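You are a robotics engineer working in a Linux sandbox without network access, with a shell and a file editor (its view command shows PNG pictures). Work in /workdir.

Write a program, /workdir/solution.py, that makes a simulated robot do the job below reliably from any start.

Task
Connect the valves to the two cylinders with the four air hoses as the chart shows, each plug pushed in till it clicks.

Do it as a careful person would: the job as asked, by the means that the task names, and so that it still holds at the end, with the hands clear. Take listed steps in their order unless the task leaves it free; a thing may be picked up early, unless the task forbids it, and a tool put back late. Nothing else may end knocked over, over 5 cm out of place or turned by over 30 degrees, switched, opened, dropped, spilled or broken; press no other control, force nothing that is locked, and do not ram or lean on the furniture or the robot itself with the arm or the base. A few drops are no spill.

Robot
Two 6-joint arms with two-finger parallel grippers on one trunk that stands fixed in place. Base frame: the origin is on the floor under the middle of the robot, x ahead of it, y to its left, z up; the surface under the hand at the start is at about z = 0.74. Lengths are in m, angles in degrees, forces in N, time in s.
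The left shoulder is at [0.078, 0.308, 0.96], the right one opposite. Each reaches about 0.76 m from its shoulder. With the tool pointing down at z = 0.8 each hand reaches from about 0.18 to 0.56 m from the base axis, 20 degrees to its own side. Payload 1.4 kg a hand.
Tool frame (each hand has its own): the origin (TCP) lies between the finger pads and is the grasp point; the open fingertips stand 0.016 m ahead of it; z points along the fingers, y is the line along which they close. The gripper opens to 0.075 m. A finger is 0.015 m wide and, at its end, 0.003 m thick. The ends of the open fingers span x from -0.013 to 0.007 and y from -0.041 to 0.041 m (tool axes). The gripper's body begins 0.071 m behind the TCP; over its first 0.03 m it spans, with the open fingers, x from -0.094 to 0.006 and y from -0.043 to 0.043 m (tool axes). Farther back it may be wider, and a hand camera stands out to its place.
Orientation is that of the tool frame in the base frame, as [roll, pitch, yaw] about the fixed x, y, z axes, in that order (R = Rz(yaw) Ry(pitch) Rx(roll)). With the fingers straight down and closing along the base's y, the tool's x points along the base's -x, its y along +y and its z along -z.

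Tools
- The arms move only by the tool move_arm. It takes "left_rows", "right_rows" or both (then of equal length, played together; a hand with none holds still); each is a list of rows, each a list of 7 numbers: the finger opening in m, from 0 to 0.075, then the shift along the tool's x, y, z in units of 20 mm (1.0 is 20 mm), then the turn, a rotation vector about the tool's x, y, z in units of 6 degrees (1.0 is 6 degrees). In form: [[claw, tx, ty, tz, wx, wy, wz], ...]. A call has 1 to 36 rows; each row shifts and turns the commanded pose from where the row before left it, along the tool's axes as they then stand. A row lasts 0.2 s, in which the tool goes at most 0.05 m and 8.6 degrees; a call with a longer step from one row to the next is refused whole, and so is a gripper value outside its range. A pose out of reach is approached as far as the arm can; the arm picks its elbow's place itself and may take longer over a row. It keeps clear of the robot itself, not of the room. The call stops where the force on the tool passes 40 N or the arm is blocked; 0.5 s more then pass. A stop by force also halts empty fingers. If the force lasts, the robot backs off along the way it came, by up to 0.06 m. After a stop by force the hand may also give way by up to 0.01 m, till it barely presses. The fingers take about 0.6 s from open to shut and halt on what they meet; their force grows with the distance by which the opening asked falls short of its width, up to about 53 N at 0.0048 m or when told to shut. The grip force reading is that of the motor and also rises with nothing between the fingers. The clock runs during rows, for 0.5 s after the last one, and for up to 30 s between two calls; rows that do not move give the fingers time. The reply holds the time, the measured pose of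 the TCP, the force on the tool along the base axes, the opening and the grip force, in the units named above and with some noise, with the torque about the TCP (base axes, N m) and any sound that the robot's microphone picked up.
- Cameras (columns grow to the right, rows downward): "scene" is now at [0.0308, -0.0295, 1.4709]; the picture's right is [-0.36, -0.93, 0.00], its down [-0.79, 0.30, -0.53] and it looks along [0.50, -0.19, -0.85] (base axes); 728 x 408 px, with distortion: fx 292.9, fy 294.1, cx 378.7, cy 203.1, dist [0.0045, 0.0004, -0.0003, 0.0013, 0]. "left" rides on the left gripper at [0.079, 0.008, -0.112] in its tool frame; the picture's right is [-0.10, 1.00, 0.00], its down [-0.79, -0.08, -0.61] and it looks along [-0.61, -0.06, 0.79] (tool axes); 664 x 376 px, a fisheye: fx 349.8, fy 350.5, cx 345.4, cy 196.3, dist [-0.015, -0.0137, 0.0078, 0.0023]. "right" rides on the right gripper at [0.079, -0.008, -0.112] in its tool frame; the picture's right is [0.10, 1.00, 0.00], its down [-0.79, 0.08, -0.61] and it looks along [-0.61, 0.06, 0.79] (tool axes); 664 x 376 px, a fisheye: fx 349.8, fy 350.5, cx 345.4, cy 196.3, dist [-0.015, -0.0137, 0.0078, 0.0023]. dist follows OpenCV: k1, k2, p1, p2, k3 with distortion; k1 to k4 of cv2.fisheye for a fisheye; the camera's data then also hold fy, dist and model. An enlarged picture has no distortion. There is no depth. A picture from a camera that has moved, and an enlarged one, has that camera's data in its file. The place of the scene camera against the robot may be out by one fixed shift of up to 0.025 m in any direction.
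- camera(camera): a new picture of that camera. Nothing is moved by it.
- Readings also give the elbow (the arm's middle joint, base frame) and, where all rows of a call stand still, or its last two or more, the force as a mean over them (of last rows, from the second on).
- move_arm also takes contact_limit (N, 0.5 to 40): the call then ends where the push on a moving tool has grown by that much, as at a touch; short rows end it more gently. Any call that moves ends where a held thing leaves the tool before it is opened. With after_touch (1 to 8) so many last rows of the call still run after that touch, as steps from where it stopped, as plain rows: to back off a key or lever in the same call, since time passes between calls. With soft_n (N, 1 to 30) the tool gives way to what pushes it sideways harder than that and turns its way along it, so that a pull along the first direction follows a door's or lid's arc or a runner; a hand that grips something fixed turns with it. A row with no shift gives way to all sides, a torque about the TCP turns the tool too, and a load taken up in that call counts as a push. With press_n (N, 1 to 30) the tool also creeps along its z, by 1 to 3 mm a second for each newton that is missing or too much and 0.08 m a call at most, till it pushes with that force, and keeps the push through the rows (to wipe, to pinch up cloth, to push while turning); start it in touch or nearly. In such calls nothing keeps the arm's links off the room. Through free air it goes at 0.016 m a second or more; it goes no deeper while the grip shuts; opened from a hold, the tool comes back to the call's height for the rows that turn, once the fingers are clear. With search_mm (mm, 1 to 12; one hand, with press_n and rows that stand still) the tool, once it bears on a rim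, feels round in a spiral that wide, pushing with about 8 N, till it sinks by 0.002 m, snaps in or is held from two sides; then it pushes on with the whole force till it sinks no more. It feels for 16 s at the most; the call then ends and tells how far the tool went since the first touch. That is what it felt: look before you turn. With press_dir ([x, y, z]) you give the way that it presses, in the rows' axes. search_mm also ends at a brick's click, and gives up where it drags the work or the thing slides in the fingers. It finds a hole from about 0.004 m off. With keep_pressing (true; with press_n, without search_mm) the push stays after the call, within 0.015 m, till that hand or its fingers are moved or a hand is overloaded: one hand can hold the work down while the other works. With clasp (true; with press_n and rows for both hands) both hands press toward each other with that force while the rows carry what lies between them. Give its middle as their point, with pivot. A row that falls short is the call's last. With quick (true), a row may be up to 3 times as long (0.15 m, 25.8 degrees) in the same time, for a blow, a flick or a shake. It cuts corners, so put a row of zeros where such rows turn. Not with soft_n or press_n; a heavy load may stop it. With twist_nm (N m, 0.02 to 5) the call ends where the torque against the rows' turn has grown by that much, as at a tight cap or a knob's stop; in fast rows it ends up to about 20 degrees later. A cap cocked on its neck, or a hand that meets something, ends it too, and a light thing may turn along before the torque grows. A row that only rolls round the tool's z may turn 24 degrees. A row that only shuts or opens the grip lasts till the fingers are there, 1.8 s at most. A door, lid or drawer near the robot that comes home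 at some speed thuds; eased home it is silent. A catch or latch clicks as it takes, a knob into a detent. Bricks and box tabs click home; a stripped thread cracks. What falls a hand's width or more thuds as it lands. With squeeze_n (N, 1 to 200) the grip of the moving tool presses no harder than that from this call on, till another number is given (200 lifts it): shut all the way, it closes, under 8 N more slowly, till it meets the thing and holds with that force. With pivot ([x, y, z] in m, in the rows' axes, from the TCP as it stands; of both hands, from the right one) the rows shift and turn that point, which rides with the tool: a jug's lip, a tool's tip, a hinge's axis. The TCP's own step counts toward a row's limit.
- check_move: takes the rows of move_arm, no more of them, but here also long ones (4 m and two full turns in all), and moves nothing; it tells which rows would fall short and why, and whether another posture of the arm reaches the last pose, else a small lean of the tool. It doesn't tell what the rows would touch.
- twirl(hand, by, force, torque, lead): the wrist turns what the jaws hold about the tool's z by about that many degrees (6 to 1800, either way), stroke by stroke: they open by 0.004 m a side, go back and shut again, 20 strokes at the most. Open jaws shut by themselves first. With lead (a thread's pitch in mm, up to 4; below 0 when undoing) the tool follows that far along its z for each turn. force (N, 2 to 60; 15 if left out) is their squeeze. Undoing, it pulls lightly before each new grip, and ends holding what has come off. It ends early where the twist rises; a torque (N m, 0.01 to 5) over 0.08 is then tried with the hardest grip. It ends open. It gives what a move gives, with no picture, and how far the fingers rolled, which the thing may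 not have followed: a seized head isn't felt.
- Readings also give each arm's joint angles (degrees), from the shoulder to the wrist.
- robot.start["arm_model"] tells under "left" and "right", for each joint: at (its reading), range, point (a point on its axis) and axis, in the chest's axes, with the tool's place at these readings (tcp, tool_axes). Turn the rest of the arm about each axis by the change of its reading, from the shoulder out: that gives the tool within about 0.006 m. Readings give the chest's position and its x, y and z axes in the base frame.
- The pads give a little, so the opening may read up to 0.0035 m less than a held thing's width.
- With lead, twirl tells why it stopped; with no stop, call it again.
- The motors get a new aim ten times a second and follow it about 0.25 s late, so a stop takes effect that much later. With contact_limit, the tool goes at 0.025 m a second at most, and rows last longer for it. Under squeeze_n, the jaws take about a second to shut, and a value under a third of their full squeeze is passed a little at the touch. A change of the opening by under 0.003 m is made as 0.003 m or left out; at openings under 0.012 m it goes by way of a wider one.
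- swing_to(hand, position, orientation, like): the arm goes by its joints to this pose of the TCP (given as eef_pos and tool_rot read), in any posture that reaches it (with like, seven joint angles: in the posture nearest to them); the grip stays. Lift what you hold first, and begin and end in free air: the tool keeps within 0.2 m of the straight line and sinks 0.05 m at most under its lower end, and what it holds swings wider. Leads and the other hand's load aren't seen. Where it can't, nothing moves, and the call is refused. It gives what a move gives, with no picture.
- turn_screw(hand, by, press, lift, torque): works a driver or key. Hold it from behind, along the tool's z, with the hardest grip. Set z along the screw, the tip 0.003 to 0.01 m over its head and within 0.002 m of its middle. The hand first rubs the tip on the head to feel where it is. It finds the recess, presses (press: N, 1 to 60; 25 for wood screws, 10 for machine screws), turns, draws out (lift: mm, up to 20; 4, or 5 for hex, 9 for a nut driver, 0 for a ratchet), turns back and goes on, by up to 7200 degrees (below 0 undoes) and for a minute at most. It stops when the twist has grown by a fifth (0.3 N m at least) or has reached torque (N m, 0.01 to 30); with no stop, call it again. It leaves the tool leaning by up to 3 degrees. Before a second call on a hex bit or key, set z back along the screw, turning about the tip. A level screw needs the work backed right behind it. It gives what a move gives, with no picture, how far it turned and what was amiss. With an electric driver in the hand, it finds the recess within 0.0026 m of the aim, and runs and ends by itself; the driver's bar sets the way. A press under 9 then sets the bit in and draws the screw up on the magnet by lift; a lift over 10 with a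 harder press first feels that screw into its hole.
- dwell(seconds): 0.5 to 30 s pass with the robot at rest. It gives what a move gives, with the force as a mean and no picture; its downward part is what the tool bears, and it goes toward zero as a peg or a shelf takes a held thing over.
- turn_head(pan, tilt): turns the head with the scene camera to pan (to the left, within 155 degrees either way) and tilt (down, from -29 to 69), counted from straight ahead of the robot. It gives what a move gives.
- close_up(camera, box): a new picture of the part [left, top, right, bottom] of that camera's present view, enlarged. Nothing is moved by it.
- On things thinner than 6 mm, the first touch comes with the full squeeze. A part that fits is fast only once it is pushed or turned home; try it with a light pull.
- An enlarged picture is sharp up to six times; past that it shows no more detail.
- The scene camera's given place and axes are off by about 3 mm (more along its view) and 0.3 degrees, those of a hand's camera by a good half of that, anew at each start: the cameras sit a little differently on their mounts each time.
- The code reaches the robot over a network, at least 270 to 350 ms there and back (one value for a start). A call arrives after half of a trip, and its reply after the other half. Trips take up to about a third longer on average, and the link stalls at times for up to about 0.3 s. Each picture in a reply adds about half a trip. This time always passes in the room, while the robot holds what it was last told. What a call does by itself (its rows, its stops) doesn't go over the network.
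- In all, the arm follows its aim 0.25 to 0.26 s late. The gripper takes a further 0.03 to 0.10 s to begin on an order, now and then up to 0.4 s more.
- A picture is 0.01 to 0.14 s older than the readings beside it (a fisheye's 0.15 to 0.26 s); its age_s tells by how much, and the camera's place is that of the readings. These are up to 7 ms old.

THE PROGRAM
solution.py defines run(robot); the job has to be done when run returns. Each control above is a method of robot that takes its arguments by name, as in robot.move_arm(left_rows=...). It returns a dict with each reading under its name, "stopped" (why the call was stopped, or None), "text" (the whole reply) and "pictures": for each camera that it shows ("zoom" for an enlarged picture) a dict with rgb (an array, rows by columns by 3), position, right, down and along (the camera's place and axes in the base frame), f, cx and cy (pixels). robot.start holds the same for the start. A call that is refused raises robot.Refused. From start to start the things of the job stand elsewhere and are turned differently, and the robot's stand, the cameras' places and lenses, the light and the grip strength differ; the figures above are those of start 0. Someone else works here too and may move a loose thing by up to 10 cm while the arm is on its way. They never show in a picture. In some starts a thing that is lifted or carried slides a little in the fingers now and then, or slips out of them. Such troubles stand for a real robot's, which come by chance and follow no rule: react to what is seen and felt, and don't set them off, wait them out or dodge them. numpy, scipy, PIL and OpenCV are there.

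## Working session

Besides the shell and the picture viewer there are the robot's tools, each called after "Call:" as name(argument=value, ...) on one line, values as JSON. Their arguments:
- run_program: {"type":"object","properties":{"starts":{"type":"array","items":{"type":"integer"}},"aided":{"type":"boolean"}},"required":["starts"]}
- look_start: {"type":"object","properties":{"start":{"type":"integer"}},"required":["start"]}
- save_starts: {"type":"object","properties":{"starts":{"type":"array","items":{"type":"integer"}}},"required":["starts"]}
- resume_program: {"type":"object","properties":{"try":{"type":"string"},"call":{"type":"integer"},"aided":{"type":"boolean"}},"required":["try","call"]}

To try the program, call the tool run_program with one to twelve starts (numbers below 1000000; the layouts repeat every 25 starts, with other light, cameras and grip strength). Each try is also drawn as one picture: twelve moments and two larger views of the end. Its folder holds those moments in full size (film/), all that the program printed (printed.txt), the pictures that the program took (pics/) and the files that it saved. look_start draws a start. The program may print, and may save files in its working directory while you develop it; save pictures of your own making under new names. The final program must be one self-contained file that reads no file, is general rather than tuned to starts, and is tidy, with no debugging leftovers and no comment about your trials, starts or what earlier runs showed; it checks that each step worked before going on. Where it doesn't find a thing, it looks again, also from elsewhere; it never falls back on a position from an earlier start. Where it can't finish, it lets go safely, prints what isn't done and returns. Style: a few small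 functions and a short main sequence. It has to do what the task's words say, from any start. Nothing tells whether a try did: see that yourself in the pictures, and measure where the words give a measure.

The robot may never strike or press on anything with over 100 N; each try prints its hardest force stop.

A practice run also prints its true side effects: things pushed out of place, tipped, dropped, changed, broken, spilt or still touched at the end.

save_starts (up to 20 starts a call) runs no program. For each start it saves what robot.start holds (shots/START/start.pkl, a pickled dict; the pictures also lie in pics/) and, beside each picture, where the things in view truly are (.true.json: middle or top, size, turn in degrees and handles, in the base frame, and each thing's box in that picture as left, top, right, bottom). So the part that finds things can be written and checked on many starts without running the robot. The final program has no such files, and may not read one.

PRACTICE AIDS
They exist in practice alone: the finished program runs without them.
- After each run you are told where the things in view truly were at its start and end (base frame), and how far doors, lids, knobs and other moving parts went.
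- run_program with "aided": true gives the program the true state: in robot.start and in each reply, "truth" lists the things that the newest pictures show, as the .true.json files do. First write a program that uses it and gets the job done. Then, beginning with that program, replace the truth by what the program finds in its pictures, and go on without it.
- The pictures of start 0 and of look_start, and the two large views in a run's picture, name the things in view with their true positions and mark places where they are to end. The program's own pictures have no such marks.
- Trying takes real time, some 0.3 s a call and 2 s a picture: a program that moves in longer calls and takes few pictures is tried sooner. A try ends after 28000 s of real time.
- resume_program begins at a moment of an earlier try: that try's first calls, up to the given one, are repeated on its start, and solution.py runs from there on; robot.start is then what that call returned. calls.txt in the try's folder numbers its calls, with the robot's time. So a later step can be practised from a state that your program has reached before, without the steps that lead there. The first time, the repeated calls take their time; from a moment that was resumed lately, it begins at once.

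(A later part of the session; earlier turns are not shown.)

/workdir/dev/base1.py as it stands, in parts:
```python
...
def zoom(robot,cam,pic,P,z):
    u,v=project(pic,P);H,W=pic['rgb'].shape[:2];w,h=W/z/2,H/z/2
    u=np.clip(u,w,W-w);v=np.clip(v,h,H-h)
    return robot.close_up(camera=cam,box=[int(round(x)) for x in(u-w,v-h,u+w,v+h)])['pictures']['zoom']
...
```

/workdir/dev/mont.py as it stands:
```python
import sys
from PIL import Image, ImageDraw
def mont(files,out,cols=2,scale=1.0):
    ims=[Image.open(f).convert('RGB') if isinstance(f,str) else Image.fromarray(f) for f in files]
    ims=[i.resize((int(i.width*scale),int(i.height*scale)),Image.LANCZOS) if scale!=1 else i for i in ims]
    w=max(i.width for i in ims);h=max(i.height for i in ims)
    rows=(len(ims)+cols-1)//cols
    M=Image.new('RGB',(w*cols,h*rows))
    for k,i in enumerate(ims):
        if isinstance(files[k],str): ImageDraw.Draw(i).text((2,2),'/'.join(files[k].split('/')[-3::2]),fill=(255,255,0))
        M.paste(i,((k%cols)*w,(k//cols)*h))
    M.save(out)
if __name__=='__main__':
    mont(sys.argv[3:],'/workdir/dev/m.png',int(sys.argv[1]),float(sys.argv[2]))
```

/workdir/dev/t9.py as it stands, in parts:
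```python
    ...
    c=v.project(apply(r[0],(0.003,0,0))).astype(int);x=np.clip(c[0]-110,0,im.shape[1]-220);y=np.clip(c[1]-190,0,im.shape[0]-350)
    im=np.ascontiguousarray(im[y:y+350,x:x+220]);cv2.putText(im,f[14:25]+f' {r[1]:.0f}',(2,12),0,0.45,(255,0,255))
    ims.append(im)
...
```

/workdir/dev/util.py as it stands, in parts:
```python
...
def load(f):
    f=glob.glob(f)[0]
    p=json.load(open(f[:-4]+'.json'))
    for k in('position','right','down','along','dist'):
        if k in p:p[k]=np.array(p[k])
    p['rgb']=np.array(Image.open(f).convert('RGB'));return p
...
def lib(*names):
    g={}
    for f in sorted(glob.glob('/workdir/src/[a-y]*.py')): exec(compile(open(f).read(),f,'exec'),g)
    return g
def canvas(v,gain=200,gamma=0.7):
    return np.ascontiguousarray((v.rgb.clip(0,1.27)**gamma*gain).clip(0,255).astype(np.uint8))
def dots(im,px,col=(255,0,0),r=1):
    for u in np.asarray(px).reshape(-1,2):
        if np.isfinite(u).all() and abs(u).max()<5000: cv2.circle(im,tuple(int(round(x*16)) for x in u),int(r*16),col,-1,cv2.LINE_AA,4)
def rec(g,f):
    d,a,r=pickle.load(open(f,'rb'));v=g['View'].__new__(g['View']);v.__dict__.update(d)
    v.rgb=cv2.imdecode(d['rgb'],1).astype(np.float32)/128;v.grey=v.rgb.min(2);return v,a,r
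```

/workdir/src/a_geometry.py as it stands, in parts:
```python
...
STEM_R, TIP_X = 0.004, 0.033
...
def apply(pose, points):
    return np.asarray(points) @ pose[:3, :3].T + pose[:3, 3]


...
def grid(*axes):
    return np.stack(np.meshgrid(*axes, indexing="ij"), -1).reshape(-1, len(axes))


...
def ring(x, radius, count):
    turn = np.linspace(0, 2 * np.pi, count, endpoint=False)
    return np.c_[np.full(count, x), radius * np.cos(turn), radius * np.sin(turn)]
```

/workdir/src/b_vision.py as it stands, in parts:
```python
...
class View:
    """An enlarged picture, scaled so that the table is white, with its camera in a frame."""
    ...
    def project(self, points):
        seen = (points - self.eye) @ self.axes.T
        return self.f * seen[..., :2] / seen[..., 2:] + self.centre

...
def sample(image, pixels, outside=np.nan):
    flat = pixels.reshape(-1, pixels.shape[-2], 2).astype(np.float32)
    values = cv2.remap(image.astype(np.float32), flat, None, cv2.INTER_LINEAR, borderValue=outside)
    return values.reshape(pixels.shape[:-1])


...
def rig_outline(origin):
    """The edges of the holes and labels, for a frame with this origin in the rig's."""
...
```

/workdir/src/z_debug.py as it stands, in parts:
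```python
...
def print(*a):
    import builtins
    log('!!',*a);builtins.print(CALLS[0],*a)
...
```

View /workdir/dev/m.png

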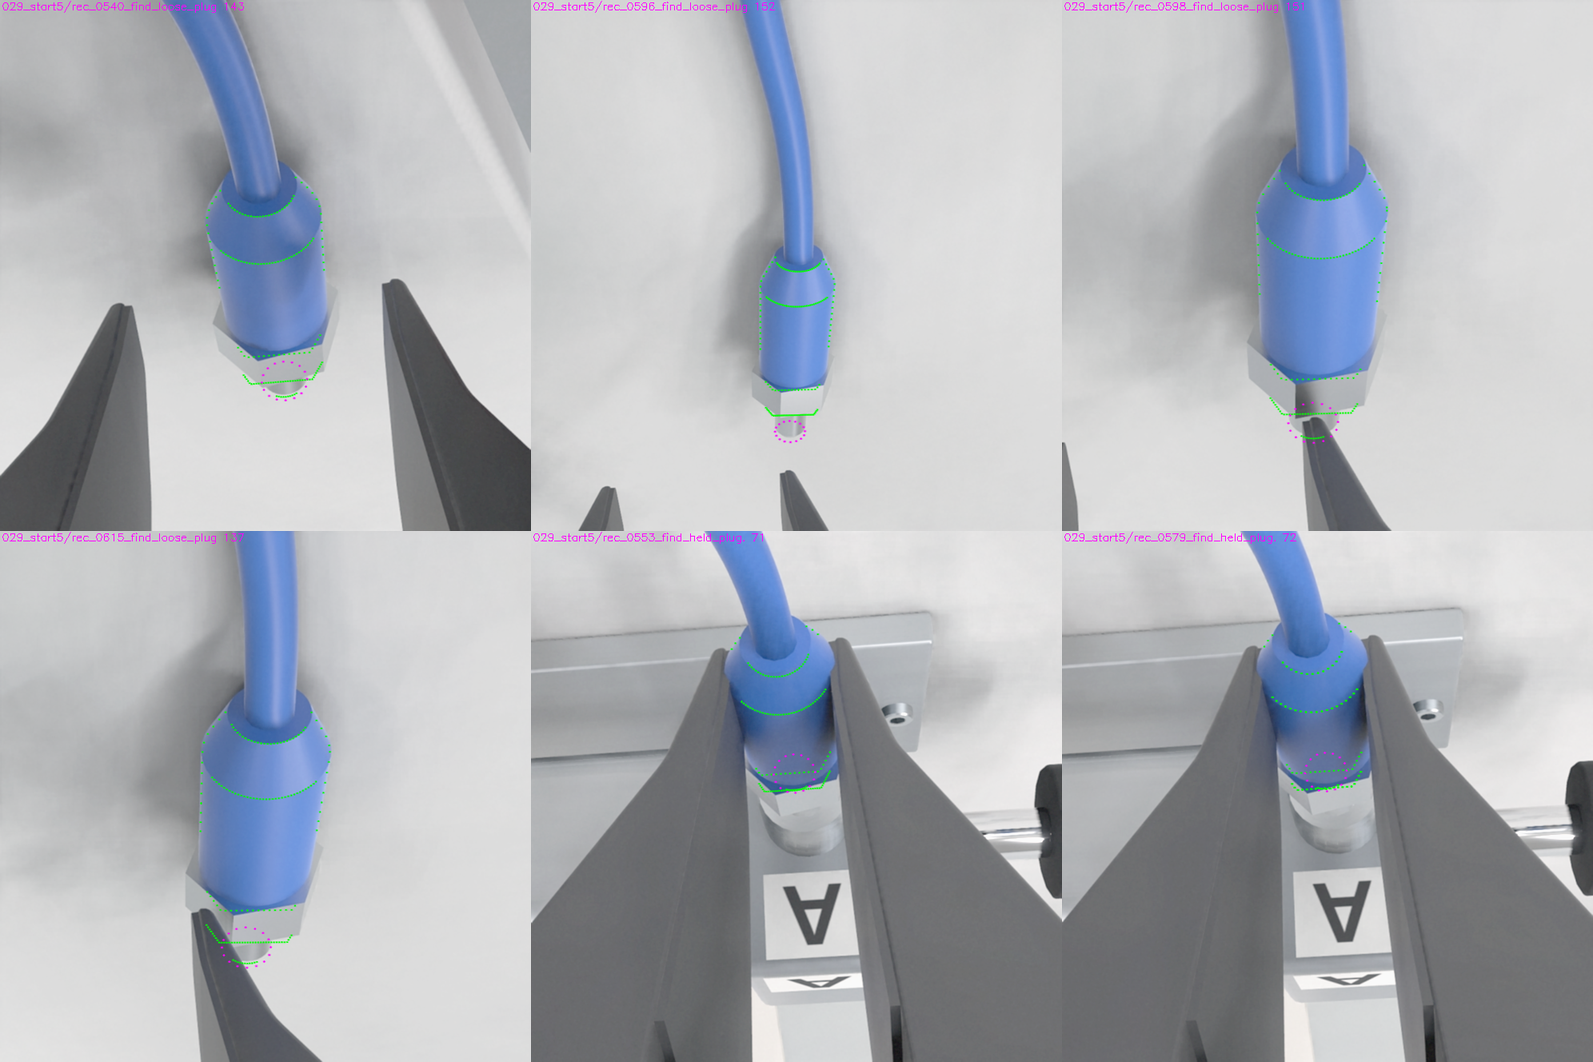

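```bash
cd /workdir && for s in 21 1 16 2 3 7 11; do echo "== $s"; grep -E "pick|fetch|rake|!!" runs/029_start$s/log.txt | sed -E 's/ +/ /g; s/ 8.7\]/]/; s/ 0\. 0\.\]/]/' | cut -c1-110; done
```

```text
== 21
 16 pick black right [ -37.2 -251.1] [135.] [ 1. 0. 12.] [ -0. 15. 180.] for B
 30 pick black right [-162.7 -1.1] [105.] fwd for B
 44 pick black left [-106.3 7.8] [30.] fwd for B
 76 pick black right [-110.3 -113.8] [-55.] fwd for 2
108 pick red right [-115.2 -271.9] [125.] [ 1. 0. 12.] [ -0. 15. 180.] for 4
122 pick red right [-159.7 -1.1] [105.] fwd for 4
153 pick red right [ -50. -294.6] [-25.] fwd for C
186 pick yellow left [-89.5 406.] [-130.] [ 1. 0. 12.] [ -0. 15. 180.] for D
200 pick yellow left [-152.8 -10.] [-95.] fwd for D
214 pick yellow right [-136. -25.8] [-25.] fwd for D
246 pick yellow right [-138. 16.7] [60.] fwd for 3
278 pick blue left [-149.8 242.] [-150.] [ 1. 0. 12.] [ -0. 15. 180.] for 1
292 pick blue left [-164.6 -12.] [-95.] fwd for 1
323 pick blue left [-67.8 307.2] [30.] fwd for A
386 !! All eight plugs clicked in.
== 1
 16 pick black right [ -55.2 -380.5] [155.] [ 1. 0. 12.] [ -0. 15. 180.] for B
 30 pick black right [-161.9 1.9] [105.] fwd for B
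 44 pick black left [-105.6 8.8] [30.] fwd for B
 76 pick black right [-119.4 -103.8] [-55.] fwd for 2
108 pick red right [-162.9 -355.8] [120.] [ 1. 0. 12.] [ -0. 15. 180.] for 4
122 pick red right [-153. 7.8] [100.] fwd for 4
154 pick red right [ -46.3 -300.5] [-25.] fwd for C
187 pick yellow left [-110.5 418.9] [-150.] [ 1. 0. 12.] [ -0. 15. 180.] for D
201 pick yellow left [-153. -1.1] [-95.] fwd for D
215 pick yellow right [-106.6 -36.6] [-35.] fwd for D
247 pick yellow right [-143.1 16.7] [60.] fwd for 3
279 pick blue left [-74. 258.8] [-145.] [ 1. 0. 12.] [ -0. 15. 180.] for 1
293 pick blue left [-156. -10.] [-100.] fwd for 1
324 pick blue left [-74.9 311.2] [35.] fwd for A
370 !! All eight plugs clicked in.
== 16
 16 pick black right [ -37.5 -332.6] [140.] [ 1. 0. 12.] [ -0. 15. 180.] for B
 30 pick black right [-157.1 2.4] [105.] fwd for B
 44 pick black left [-107.7 6.3] [30.] fwd for B
 76 pick black left [-110.6 -109.3] [-50.] fwd for 2
108 pick red right [ -79. -448.2] [150.] [ 1. 0. 12.] [ -0. 15. 180.] for 4
122 pick red right [-153.1 2.4] [100.] fwd for 4
153 pick red right [ -57.3 -304.9] [-25.] fwd for C
186 pick yellow left [-145.2 383.7] [-125.] [ 1. 0. 12.] [ -0. 15. 180.] for D
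200 pick yellow left [-129.4 0.4] [-100.] fwd for D
214 pick yellow right [-110.6 -26.3] [-55.] fwd for D
250 pick yellow right [-156.1 15.2] [65.] fwd for 3
282 pick blue left [-86.9 196.] [-120.] [ 1. 0. 12.] [ -0. 15. 180.] for 1
296 pick blue left [-124.5 -1.6] [-100.] fwd for 1
327 pick blue left [-51.3 293.8] [25.] fwd for A
360 !! All eight plugs clicked in.
== 2
 16 pick black right [-152.7 -201.] [120.] [ 1. 0. 12.] [ -0. 15. 180.] for B
 30 pick black right [-161.6 -3.4] [95.] fwd for B
 61 pick black right [ -90.5 -100.2] [-45.] fwd for 2
 93 pick red right [ -40.1 -306.7] [135.] [ 1. 0. 12.] [ -0. 15. 180.] for 4
107 pick red right [-164.6 -3.4] [105.] fwd for 4
139 pick red right [ -58.9 -305.7] [-30.] fwd for C
172 pick yellow left [-119.1 288.] [-130.] [ 1. 0. 12.] [ -0. 15. 180.] for D
186 pick yellow left [-156.7 10.4] [-100.] fwd for D
200 pick yellow right [-110.3 -18.2] [-45.] fwd for D
232 pick yellow right [-86.5 26.2] [50.] fwd for 3
236 !! The yellow hose: the yellow plug is not where it was.
239 pick yellow right [-86.5 25.2] [50.] fwd for 3
243 !! The yellow hose: the yellow plug is not where it was.
246 fetch yellow right [-104.9 2.1] [50.2 0. 0. ] 0.04
256 pick yellow right [-165.6 -8.4] [65.] fwd for 3
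289 pick blue right [-99.4 -83.4] [-135.] [ 1. 0. 12.] [ -0. 15. 180.] for 1
303 pick blue left [-166.6 -1.4] [-60.] fwd for 1
334 pick blue left [-86.5 312.7] [40.] fwd for A
367 !! All eight plugs clicked in.
== 3
 16 pick black right [ -72.9 -307.2] [145.] [ 1. 0. 12.] [ -0. 15. 180.] for B
 30 pick black right [-156.9 1.1] [100.] fwd for B
 44 pick black left [-104.5 4.1] [30.] fwd for B
 75 pick black right [-103.5 -107.6] [-50.] fwd for 2
107 pick red right [-148. -380.3] [135.] [ 1. 0. 12.] [ -0. 15. 180.] for 4
121 pick red right [-158.9 1.1] [105.] fwd for 4
152 pick red right [ -43.3 -299.3] [-20.] fwd for C
185 pick yellow left [-58.1 473.4] [-155.] [ 1. 0. 12.] [ -0. 15. 180.] for D
199 pick yellow left [-152.9 0.1] [-100.] fwd for D
203 !! The yellow hose: the yellow plug is not where it was.
206 pick yellow left [-152.9 1.1] [-100.] fwd for D
224 pick yellow right [-139.1 -34.5] [-35.] fwd for D
260 pick yellow right [-149. 15.9] [65.] fwd for 3
292 pick blue left [-212.2 283.7] [-130.] [ 0. 0. 12.] [ -0. 0. 180.] for 1
306 pick blue left [-154.9 -9.8] [-95.] fwd for 1
337 pick blue left [-77.8 308.4] [35.] fwd for A
370 !! All eight plugs clicked in.
== 7
 16 pick black right [ -34.5 -341.3] [140.] [ 1. 0. 12.] [ -0. 15. 180.] for B
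 30 pick black right [-163.9 0.5] [105.] fwd for B
 61 pick black right [-81.9 -99.2] [-40.] fwd for 2
 93 pick red right [-146.1 -416.4] [135.] [ 1. 0. 12.] [ -0. 15. 180.] for 4
107 pick red right [-163.9 2.5] [105.] fwd for 4
139 pick red right [ -52.2 -303.8] [-25.] fwd for C
172 pick yellow left [-160.9 288.1] [-120.] fwd for D
186 pick yellow right [-116.5 -18.2] [-35.] fwd for D
218 pick yellow right [-168.8 21.3] [70.] fwd for 3
251 pick blue left [-132.3 172.5] [-120.] fwd for 1
282 pick blue left [-95.7 344.4] [50.] fwd for A
315 !! All eight plugs clicked in.
== 11
 16 pick black right [ -87.6 -238.5] [115.] [ 1. 0. 12.] [ -0. 15. 180.] for B
 30 pick black right [-155.8 -6.3] [105.] fwd for B
 61 pick black right [ -89.6 -107.1] [-45.] fwd for 2
 93 pick red right [-196.3 -219.8] [125.] [ 1. 0. 12.] [ -0. 15. 180.] for 4
107 pick red right [-161.7 -6.3] [105.] fwd for 4
138 pick red right [ -48.1 -292.9] [-20.] fwd for C
171 pick yellow left [-46.1 263.4] [-120.] [ 1. 0. 12.] [ -0. 15. 180.] for D
185 pick yellow left [-154.8 -4.4] [-100.] fwd for D
199 pick yellow right [-118.2 -13.2] [-30.] fwd for D
231 pick yellow right [-164.6 18.4] [70.] fwd for 3
263 fetch blue left [-173. 270.] [-166.2 0. 0. ] 0.05
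273 !! The blue hose: it is not in sight.
275 !! The blue hose: it is not in sight.
277 !! The blue hose: it is not in sight.
279 !! The blue hose: it is not in sight.
281 !! The blue hose: it is not in sight.
285 !! Not done: no hose in port A, 1.
```

```bash
cd /workdir && cat runs/029_start*/log.txt | grep held | awk '{print $(NF-1)}' | sort -n | tr '\n' ' '; echo; for s in 21 1 16 2 3 7 11; do echo "== $s: draw outs $(grep -c 'draw out' runs/029_start$s/log.txt)"; grep -B8 'draw out' runs/029_start$s/log.txt | grep -v creep | cut -c1-150; done
```

```text
71 72 72 74 82 85 85 86 87 87 87 88 88 88 89 90 91 91 92 92 92 93 93 94 94 95 95 96 96 96 96 96 97 97 97 97 97 97 98 98 98 98 98 99 99 99 99 99 100 100 100 100 101 101 101 102 102 102 102 103 103 103 103 103 103 103 104 104 104 104 104 104 104 104 105 105 105 105 105 105 106 106 106 106 106 106 106 106 107 107 107 107 107 107 108 108 108 108 108 108 108 108 108 108 109 109 109 109 109 109 110 110 110 110 110 111 111 111 111 111 112 113 113 113 113 113 113 113 114 114 115 116 116 116 116 117 118 119 119 120 120 120 122 
== 21: draw outs 2
340   port A [-21.8  -0.5   3.5] [0.3 4.1 3. ] 19
344   touch [10.2 -1.2  0.6] [ 0.2 -0.2  0.1] [-0.2  0.9  0.5]
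345   13 N [18.9 -0.6  2.2] [ 0.  -0.2 -0.2] [-0.2 -0.3  0.4] False
346      >> ['stopped in row 15 (left hand): the arm was blocked; the commanded pose is now the measured one'] [-1.7, -0.4, -0.8] [-0.8, 0.3, -0.1]
347   push 24 [21.3 -0.7  2.9] [-0.1 -0.7 -0.1] [-6.4  1.2  1.2] False
349   draw out [32.7  2.8 -1.9] [ 0.2  2.  -0.8] [-0.9  0.3 -0.2]
--
355   port A [-16.3  -2.3   2. ] [-0.3  4.3  2.8] 25
359   touch [10.8  0.4  2.9] [-0.1 -0.2 -0.1] [-2.1 -0.1  0.1]
360   13 N [14.8  0.3  2.9] [-0.3  0.6 -0.3] [-0.1  0.  -0.1] False
361      >> ['stopped in row 13 (left hand): the arm was blocked; the commanded pose is now the measured one'] [-1.4, 0.7, -1.8] [-0.6, 0.7, -1.2]
362   push 27 [17.4 -1.3 -0.3] [-0.6  0.4 -0.6] [-3.3  0.5  0.5] False
364   draw out [26.   2.5  2.1] [ 0.   1.  -0.7] [ 0.6 -0.1 -0.6]
== 1: draw outs 1
340   port A [ 4.   2.6 -1.6] [ 3.1 -0.3 -1.9] 221
341   held [ 1.9 -2.2  2.5] [ 0.5 -0.1  0. ] 105 0.0146
341   port A [ 3.9  2.7 -1.4] [ 3.2 -0.2 -1.9] 67
345   touch [ 0.4  0.4 -0.4] [-0.1  1.9  0.3] [-3.9 -1.   3.3]
346   13 N [ 1.1  0.1 -0.2] [-0.3  3.4 -0. ] [-4.8  0.1  5. ] False
348   draw out [54.2  6.1 -7.8] [ 0.4  7.1 -1.1] [ 0.4  0.6 -1. ]
== 16: draw outs 0
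== 2: draw outs 0
== 3: draw outs 0
== 7: draw outs 0
== 11: draw outs 0
```

```bash
cd /workdir && awk '$1>=323' runs/029_start21/log.txt | grep -v creep | cut -c1-150; for s in 1 16 2 3 7 5; do grep -E "port [AD] " runs/029_start$s/log.txt | awk '{printf "%s:%s ", $3,$NF}'; echo; done; cd runs/029_start11; ls table*; python3 ../../dev/mont.py 2 0.6 table_0016.jpg table_0171.jpg table_0185.jpg table_0199.jpg table_0231.jpg table_0263.jpg ../029_start2/table_0232.jpg ../029_start3/table_0292.jpg
```

```text
323 pick blue left [-67.8 307.2   8.7] [30.  0.  0.] fwd for A
325   loose [-73.2 302.7   9.6] [24.1  1.3  0. ] 140
327   loose [-70.5 302.5   9. ] [24.5  1.5 -0. ] 119
330   down [-0.4 -0.6 -0.2] [0.1 0.  0.2] 0.4 [-1.7  0.4  1.9]
331   gap 0.0144 [ 0.1 -0.3  0.9]
333   port A [-24.8   1.8   4.3] [0.1 4.1 3. ] 146
334   held [-0.1  1.4  1.2] [-0.1  1.1 -0. ] 87 0.0144
339   port A [-22.   -0.4   3.8] [0.3 4.1 3. ] 161
340   held [-2.4  1.   2.1] [-0.2  1.7 -0. ] 98 0.0144
340   port A [-21.8  -0.5   3.5] [0.3 4.1 3. ] 19
344   touch [10.2 -1.2  0.6] [ 0.2 -0.2  0.1] [-0.2  0.9  0.5]
345   13 N [18.9 -0.6  2.2] [ 0.  -0.2 -0.2] [-0.2 -0.3  0.4] False
346      >> ['stopped in row 15 (left hand): the arm was blocked; the commanded pose is now the measured one'] [-1.7, -0.4, -0.8] [-0.8, 0.3, -0.1]
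347   push 24 [21.3 -0.7  2.9] [-0.1 -0.7 -0.1] [-6.4  1.2  1.2] False
349   draw out [32.7  2.8 -1.9] [ 0.2  2.  -0.8] [-0.9  0.3 -0.2]
354   port A [-16.2  -2.3   2.2] [-0.3  4.3  2.8] 170
355   held [-2.1  1.6  2.3] [-0.1  1.7  0. ] 91 0.0144
355   port A [-16.3  -2.3   2. ] [-0.3  4.3  2.8] 25
359   touch [10.8  0.4  2.9] [-0.1 -0.2 -0.1] [-2.1 -0.1  0.1]
360   13 N [14.8  0.3  2.9] [-0.3  0.6 -0.3] [-0.1  0.  -0.1] False
361      >> ['stopped in row 13 (left hand): the arm was blocked; the commanded pose is now the measured one'] [-1.4, 0.7, -1.8] [-0.6, 0.7, -1.2]
362   push 27 [17.4 -1.3 -0.3] [-0.6  0.4 -0.6] [-3.3  0.5  0.5] False
364   draw out [26.   2.5  2.1] [ 0.   1.  -0.7] [ 0.6 -0.1 -0.6]
369   port A [-9.9 -4.4  0.8] [-1.3  4.2  2.5] 184
370   held [-2.   1.2  2. ] [-0.   1.6  0. ] 92 0.0144
370   port A [-10.   -4.4   0.6] [-1.3  4.3  2.5] 35
374   touch [9.8 0.2 1. ] [ 0.1 -0.  -0.1] [-0.3  0.1  0. ]
375   13 N [17.2 -1.1  1.1] [-0.7  0.3 -0.3] [ 0.8  0.3 -2. ] False
376      >> ['heard: snap', 'stopped in row 12 (left hand): the arm was blocked; the commanded pose is now the measured one'] [-0.7, 0.1, -2.3] [0.0, 
377   push 30 [21.2 -1.3  3.1] [-0.8 -0.9 -0.5] [ 2.6 -0.7 -4. ] True
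378   pull [19.  -1.7  2.1] [-0.7  0.3 -0.6] [ 6.4 -0.4 -0.9]
386 !! All eight plugs clicked in.
D:355 D:231 D:66 A:269 A:221 A:67 A:218 A:66 
D:266 D:193 D:55 A:277 A:227 A:69 
D:285 D:225 D:68 A:290 A:228 A:59 
D:329 D:230 D:68 A:255 A:239 A:69 
D:316 D:236 D:60 A:316 A:246 A:72 
D:273 D:246 D:76 A:268 A:204 A:52 A:210 A:44 A:212 A:45 
table_0014.jpg
table_0016.jpg
table_0030.jpg
table_0061.jpg
table_0091.jpg
table_0093.jpg
table_0107.jpg
table_0138.jpg
table_0169.jpg
table_0171.jpg
table_0185.jpg
table_0199.jpg
table_0231.jpg
table_0261.jpg
table_0263.jpg
table_0273.jpg
table_0275.jpg
table_0277.jpg
table_0279.jpg
table_0281.jpg
table_0283.jpg
table_0285.jpg
```

View /workdir/dev/m.png

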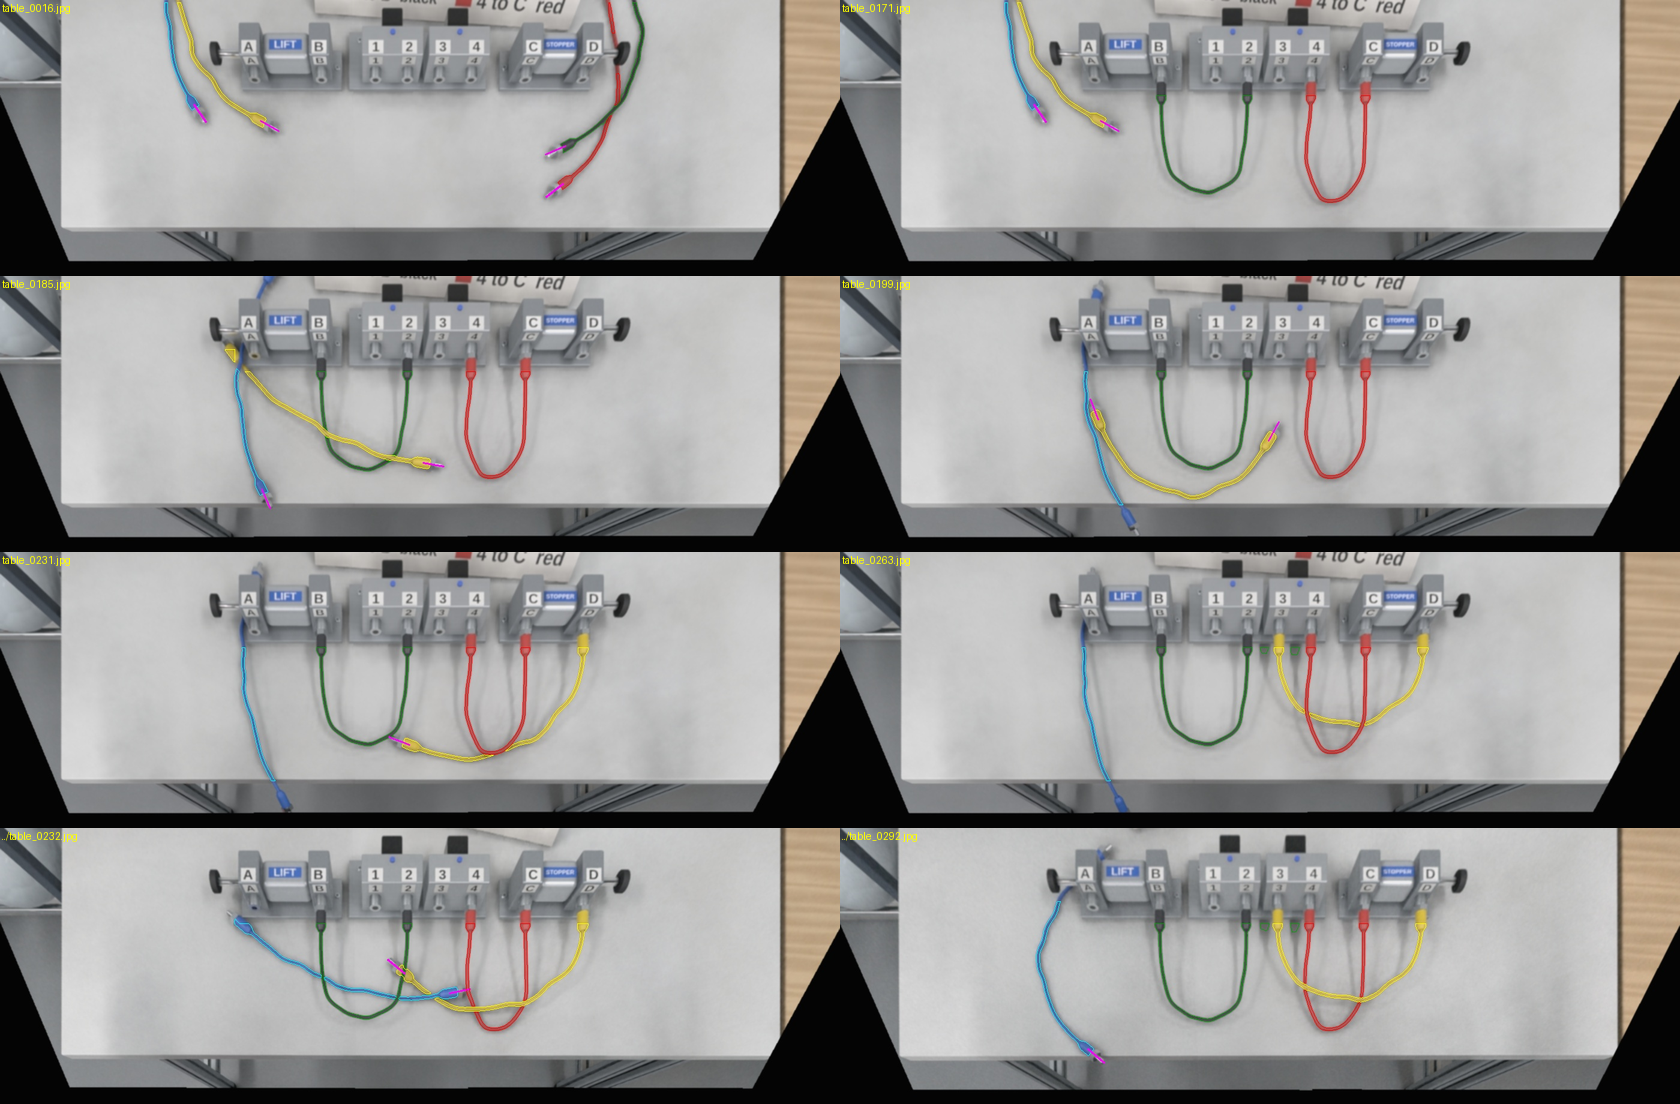

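```bash
cd /workdir && ls -d runs/00[89]_* | tr '\n' ' '; ls runs/008_start1 runs/008_start1/pics; ls shots | tr '\n' ' '; cat dev/t12.py; ls dev
```

```text
runs/008_start0 runs/008_start1 runs/008_start10 runs/008_start11 runs/008_start2 runs/008_start3 runs/008_start4 runs/008_start5 runs/008_start6 runs/008_start7 runs/008_start8 runs/008_start9 runs/009_start12 runs/009_start13 runs/009_start14 runs/009_start15 runs/009_start16 runs/009_start17 runs/009_start18 runs/009_start19 runs/009_start20 runs/009_start22 runs/009_start23 runs/009_start24 runs/008_start1:
calls.txt
film
film.png
pics
printed.txt
solution.py
truth.json

runs/008_start1/pics:
000_left.json
000_left.png
000_right.json
000_right.png
000_scene.json
000_scene.png
005_scene.json
005_scene.png
006_zoom.json
006_zoom.png
007_zoom.json
007_zoom.png
008_zoom.json
008_zoom.png
009_zoom.json
009_zoom.png
010_zoom.json
010_zoom.png
011_zoom.json
011_zoom.png
0 1 10 11 12 13 14 15 16 17 18 19 2 20 21 22 23 24 3 4 5 6 7 8 9 from util import *
import re
g=lib();globals().update(g)
def tables(run):
    L=open(run+'/log.txt').read();m=[l for l in L.split('\n') if ' rig ' in l][-1]
    n=[float(x) for x in re.findall(r'-?\d+\.\d*',m)];rig=frame(np.array(n[:3])/1000,n[3])
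    fs=[f for f in sorted(glob.glob(run+'/pics/*zoom.png'),key=lambda f:int(os.path.basename(f).split('_')[0])) if json.load(open(f[:-4]+'.json'))['position'][2]>1.3]
    names=sorted(glob.glob(run+'/table_*'));fs=fs[-2*len(names):]
    for k,nm in enumerate(names): yield nm,(lambda k=k:Table([View(load(f),rig) for f in fs[2*k:2*k+2]]))
if __name__=='__main__':
    so=g['search_outline']
    def spy(*a):
        r=so(*a);S.append(round(float(r[0][1]),2));return r
    g['search_outline']=spy
    for run in sys.argv[1:]:
        for k,(nm,T) in enumerate(tables(run)):
            if k not in (1,2,3,10,14,20,26): continue
            S=[];t=T();print(nm[5:],round(t.edge,3),{c[:3]:(len(t.plugs[c]),''.join(t.ports(c))) for c in COLOURS},S)
base0.py
base1.py
build.sh
kin.py
m.png
m0.png
m1.png
m2.png
m3.png
model.py
mont.py
rigfits.pkl
rigs.pkl
shim.py
t1.py
t10.py
t11.py
t12.py
t13.py
t14.py
t15.py
t2.py
t3.py
t4.py
t5.py
t6.py
t7.py
t8.py
t9.py
util.py
x.py
x1.py
x2.py
x2h.py
x3.py
```

```bash
cd /workdir && cat > dev/t16.py <<'E'
from util import *
g=lib();globals().update(g)
R=pickle.load(open('dev/rigs.pkl','rb'));print(type(R),list(R)[:3])
runs=sorted(glob.glob('runs/00[89]_*'),key=lambda r:int(r.split('start')[1]))
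L=[];Rr=[]
for r in runs:
    fs=sorted(glob.glob(r+'/pics/*zoom.png'))
    key=[k for k in R if str(k)==r or str(k)==r.split('start')[1] or str(k).endswith(os.path.basename(r))]
    rig=R[key[0]]
    rig=rig[0] if isinstance(rig,tuple) else rig
    vs=[View(load(f),rig) for f in fs]
    for side,out in((1,L),(-1,Rr)):
        P=grid(np.arange(0.34,-0.25,-0.0013),side*0.38-np.arange(-0.21,0.21,0.0013),[0.004]);h=len(np.arange(0.34,-0.25,-0.0013));P=P.reshape(h,-1,3)
        im=np.zeros(P.shape)
        for v in sorted(vs,key=lambda v:v.f):
            l=np.dstack([sample(v.rgb[...,k],v.project(P)) for k in range(3)]);ok=np.isfinite(l);im[ok]=l[ok]
        im=np.ascontiguousarray((im.clip(0,1.27)**0.7*200).astype(np.uint8));cv2.putText(im,r.split('start')[1],(5,25),0,0.8,(255,0,255),2)
        out.append(im)
mont(L,'dev/m0.png',8,0.75);mont(Rr,'dev/m1.png',8,0.75)
E
python3 dev/t16.py
```

```text
<class 'dict'> ['/workdir/runs/008_start0', '/workdir/runs/008_start1', '/workdir/runs/008_start2']
```

View /workdir/dev/m0.png

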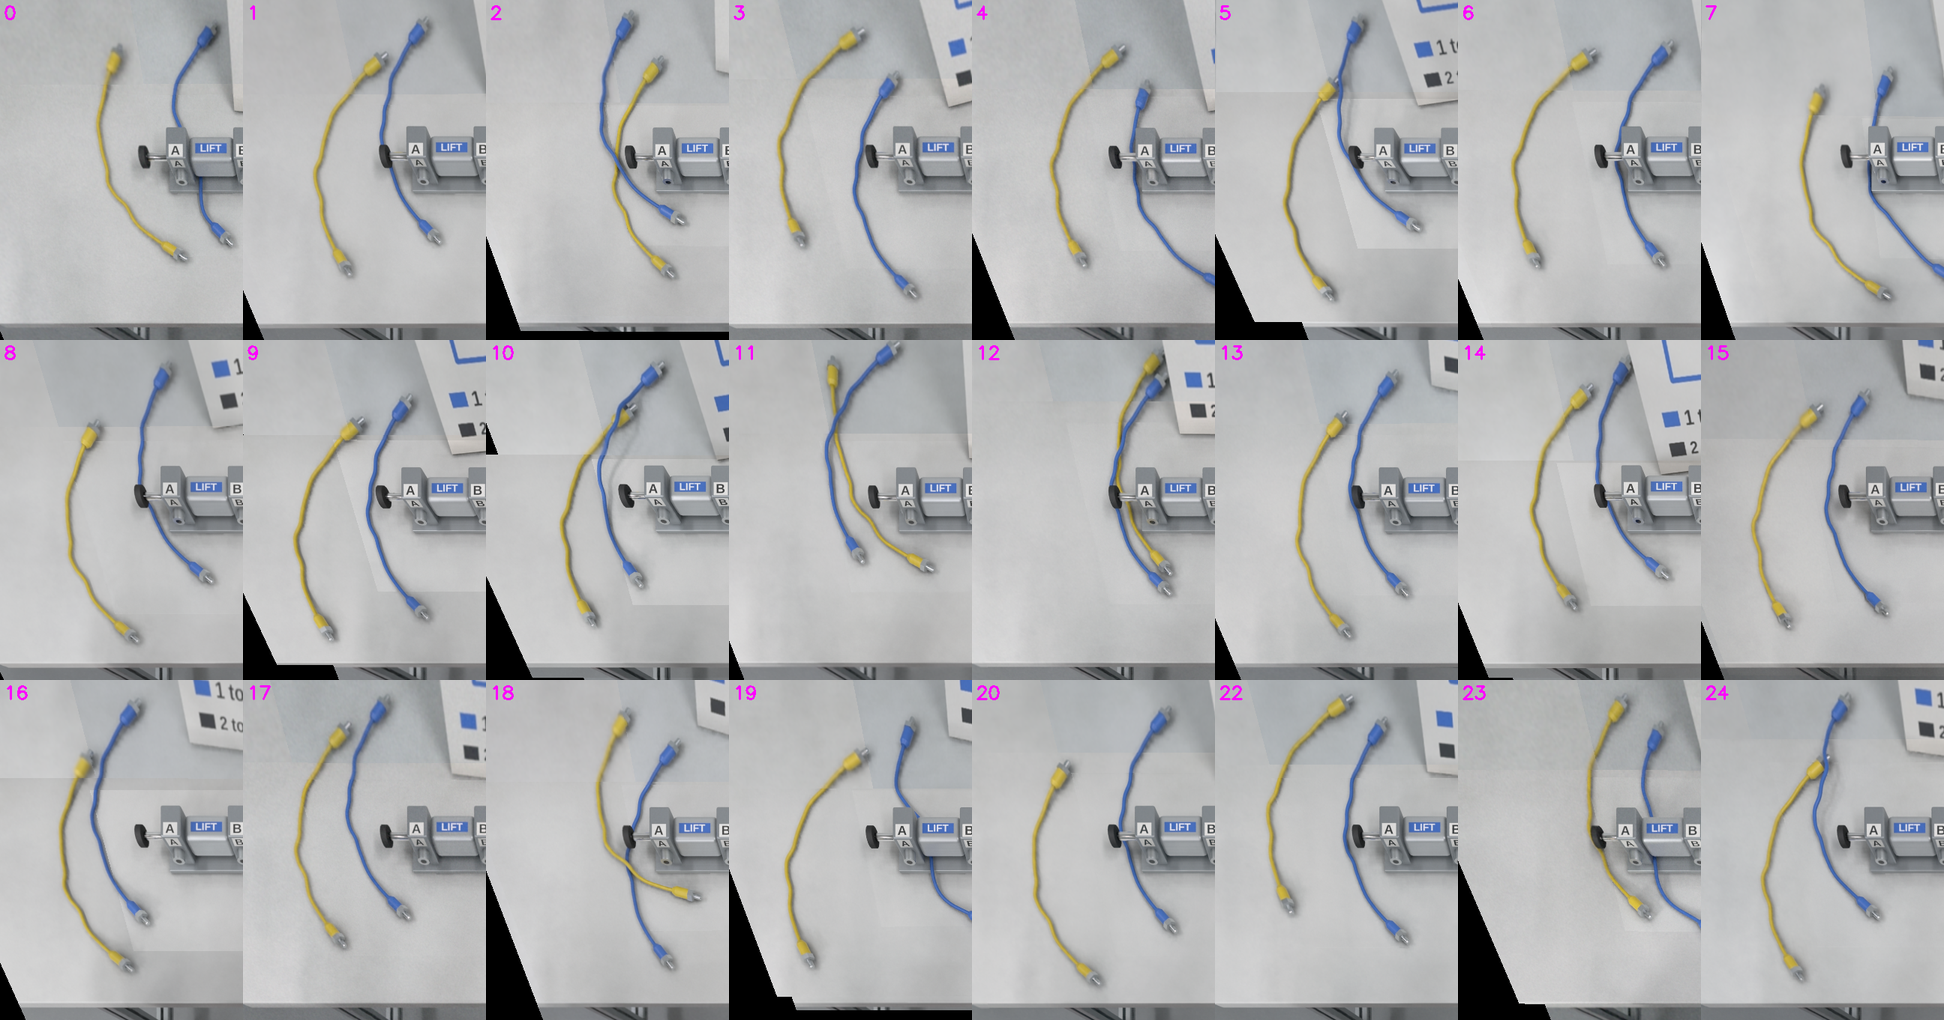

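View /workdir/dev/m1.png

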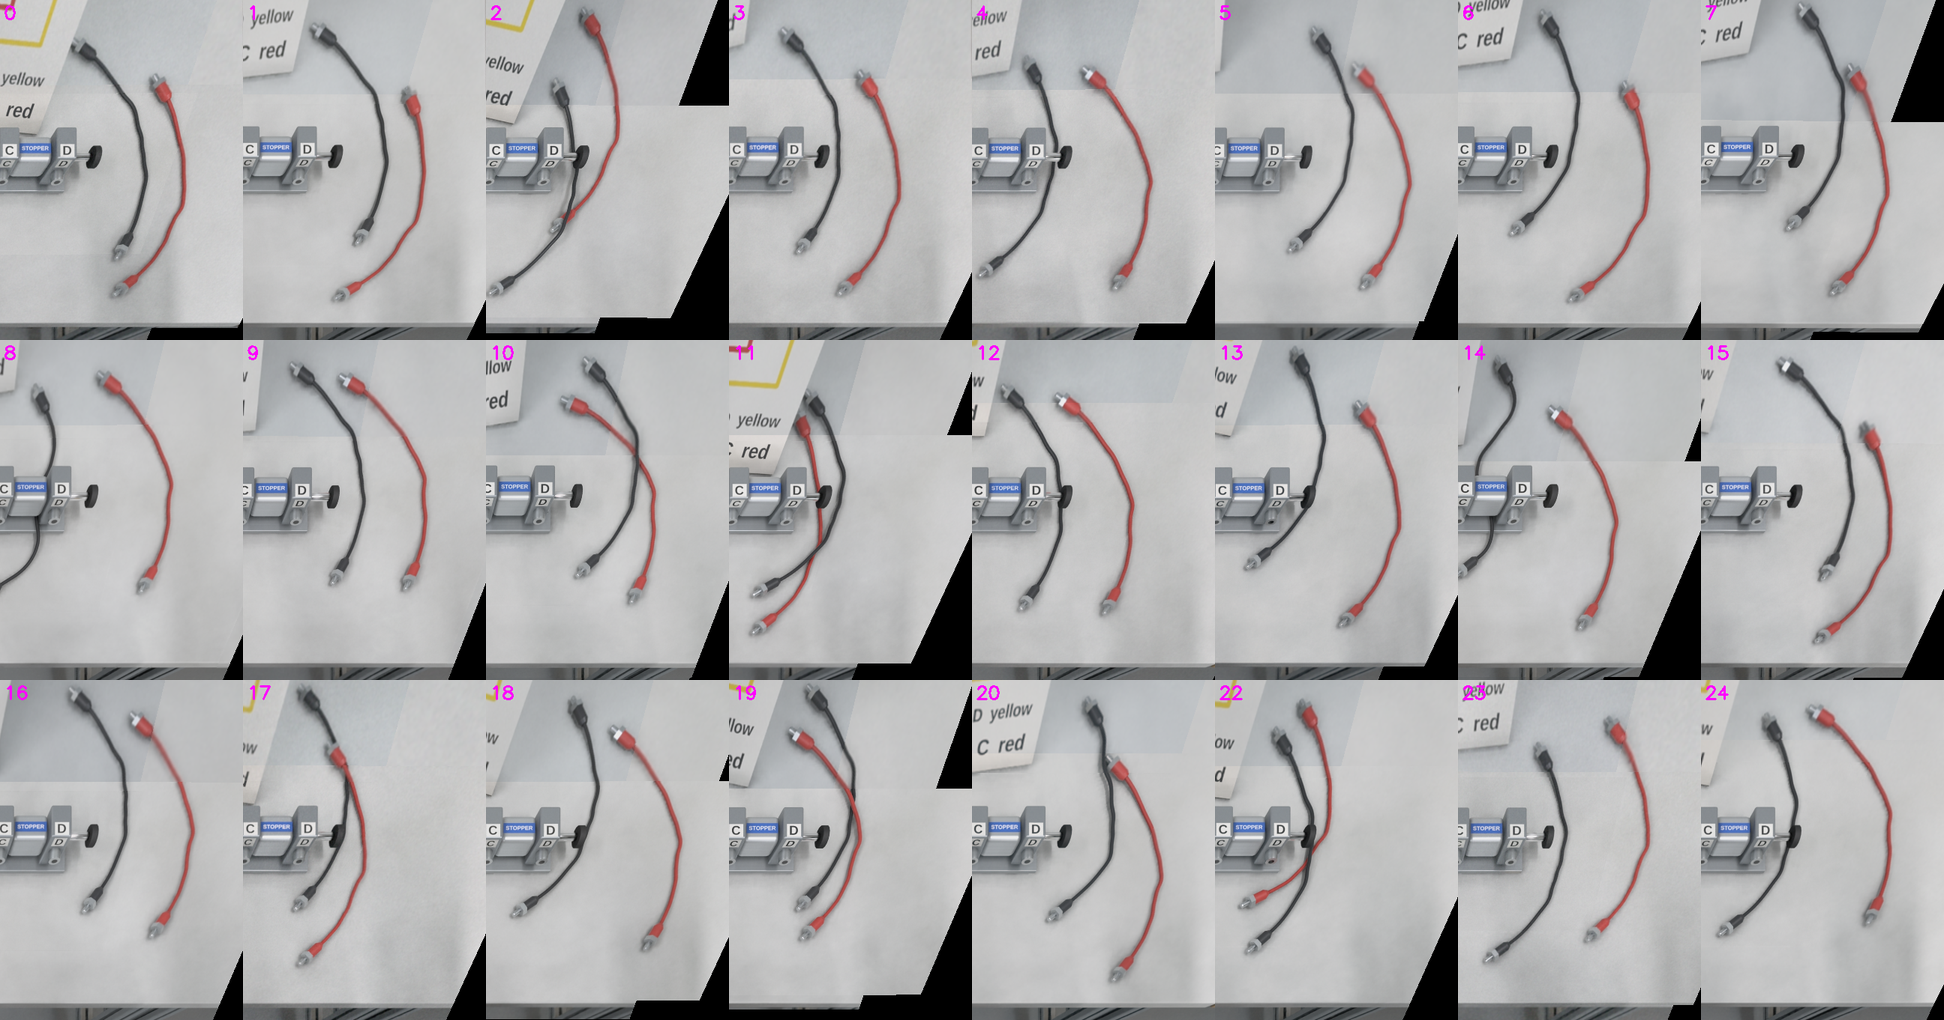

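```bash
cd /workdir && cat > dev/t15.py <<'E'
from util import *
g=lib();globals().update(g)
ims=[]
new=sys.argv[1]=='new'
for f in sys.argv[1+new:]:
    v,a,r=rec(g,f);im=canvas(v,220,0.55)
    if new: r=g[f.split('_',3)[-1][:-4]](v,*a)
    P=r[0]
    o=held_outline if 'held' in f else plug_outline if 'loose' in f else rig_outline(a[0][:3,3])
    p,n=o(v,P);dots(im,v.project(apply(P,p))[::2],(0,255,0),0.6)
    if 'plug' in f: dots(im,v.project(apply(P,ring(TIP_X,STEM_R,16))),(255,0,255),0.8)
    cv2.putText(im,f[5:40]+f' {r[1]:.0f}',(2,12),0,0.45,(255,0,255))
    ims.append(im)
mont(ims,'dev/m.png',min(3,len(ims)),0.8)
E
grep -B3 "not where" runs/029_start[23]/log.txt | cut -c1-120; python3 dev/t15.py runs/029_start21/rec_0333* runs/029_start2/rec_0234* runs/029_start3/rec_0201* runs/029_start3/rec_0208* runs/029_start1/rec_0341* runs/029_start5/rec_0204*
```

```text
runs/029_start2/log.txt-232 pick yellow right [-86.5  26.2   8.7] [50.  0.  0.] fwd for 3
runs/029_start2/log.txt-234   loose [-81.   25.6  10. ] [50.1 -3.3  0. ] 132
runs/029_start2/log.txt-236   loose [-82.6  21.2  11. ] [48.9 -2.1  0. ] 52
runs/029_start2/log.txt:236 !! The yellow hose: the yellow plug is not where it was.
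runs/029_start2/log.txt-239 pick yellow right [-86.5  25.2   8.7] [50.  0.  0.] fwd for 3
runs/029_start2/log.txt-241   loose [-80.   24.    9.6] [49.2 -3.  -0. ] 138
runs/029_start2/log.txt-243   loose [-82.2  18.7  11.8] [49.6 -2.8  0. ] 55
runs/029_start2/log.txt:243 !! The yellow hose: the yellow plug is not where it was.
--
runs/029_start3/log.txt-199 pick yellow left [-152.9    0.1    8.7] [-100.    0.    0.] fwd for D
runs/029_start3/log.txt-201   loose [-158.5  -10.9    8. ] [-95.7  -1.1   0. ] 91
runs/029_start3/log.txt-203   loose [-156.6   -8.6   10.3] [-89.4   1.7   0. ] 61
runs/029_start3/log.txt:203 !! The yellow hose: the yellow plug is not where it was.
```

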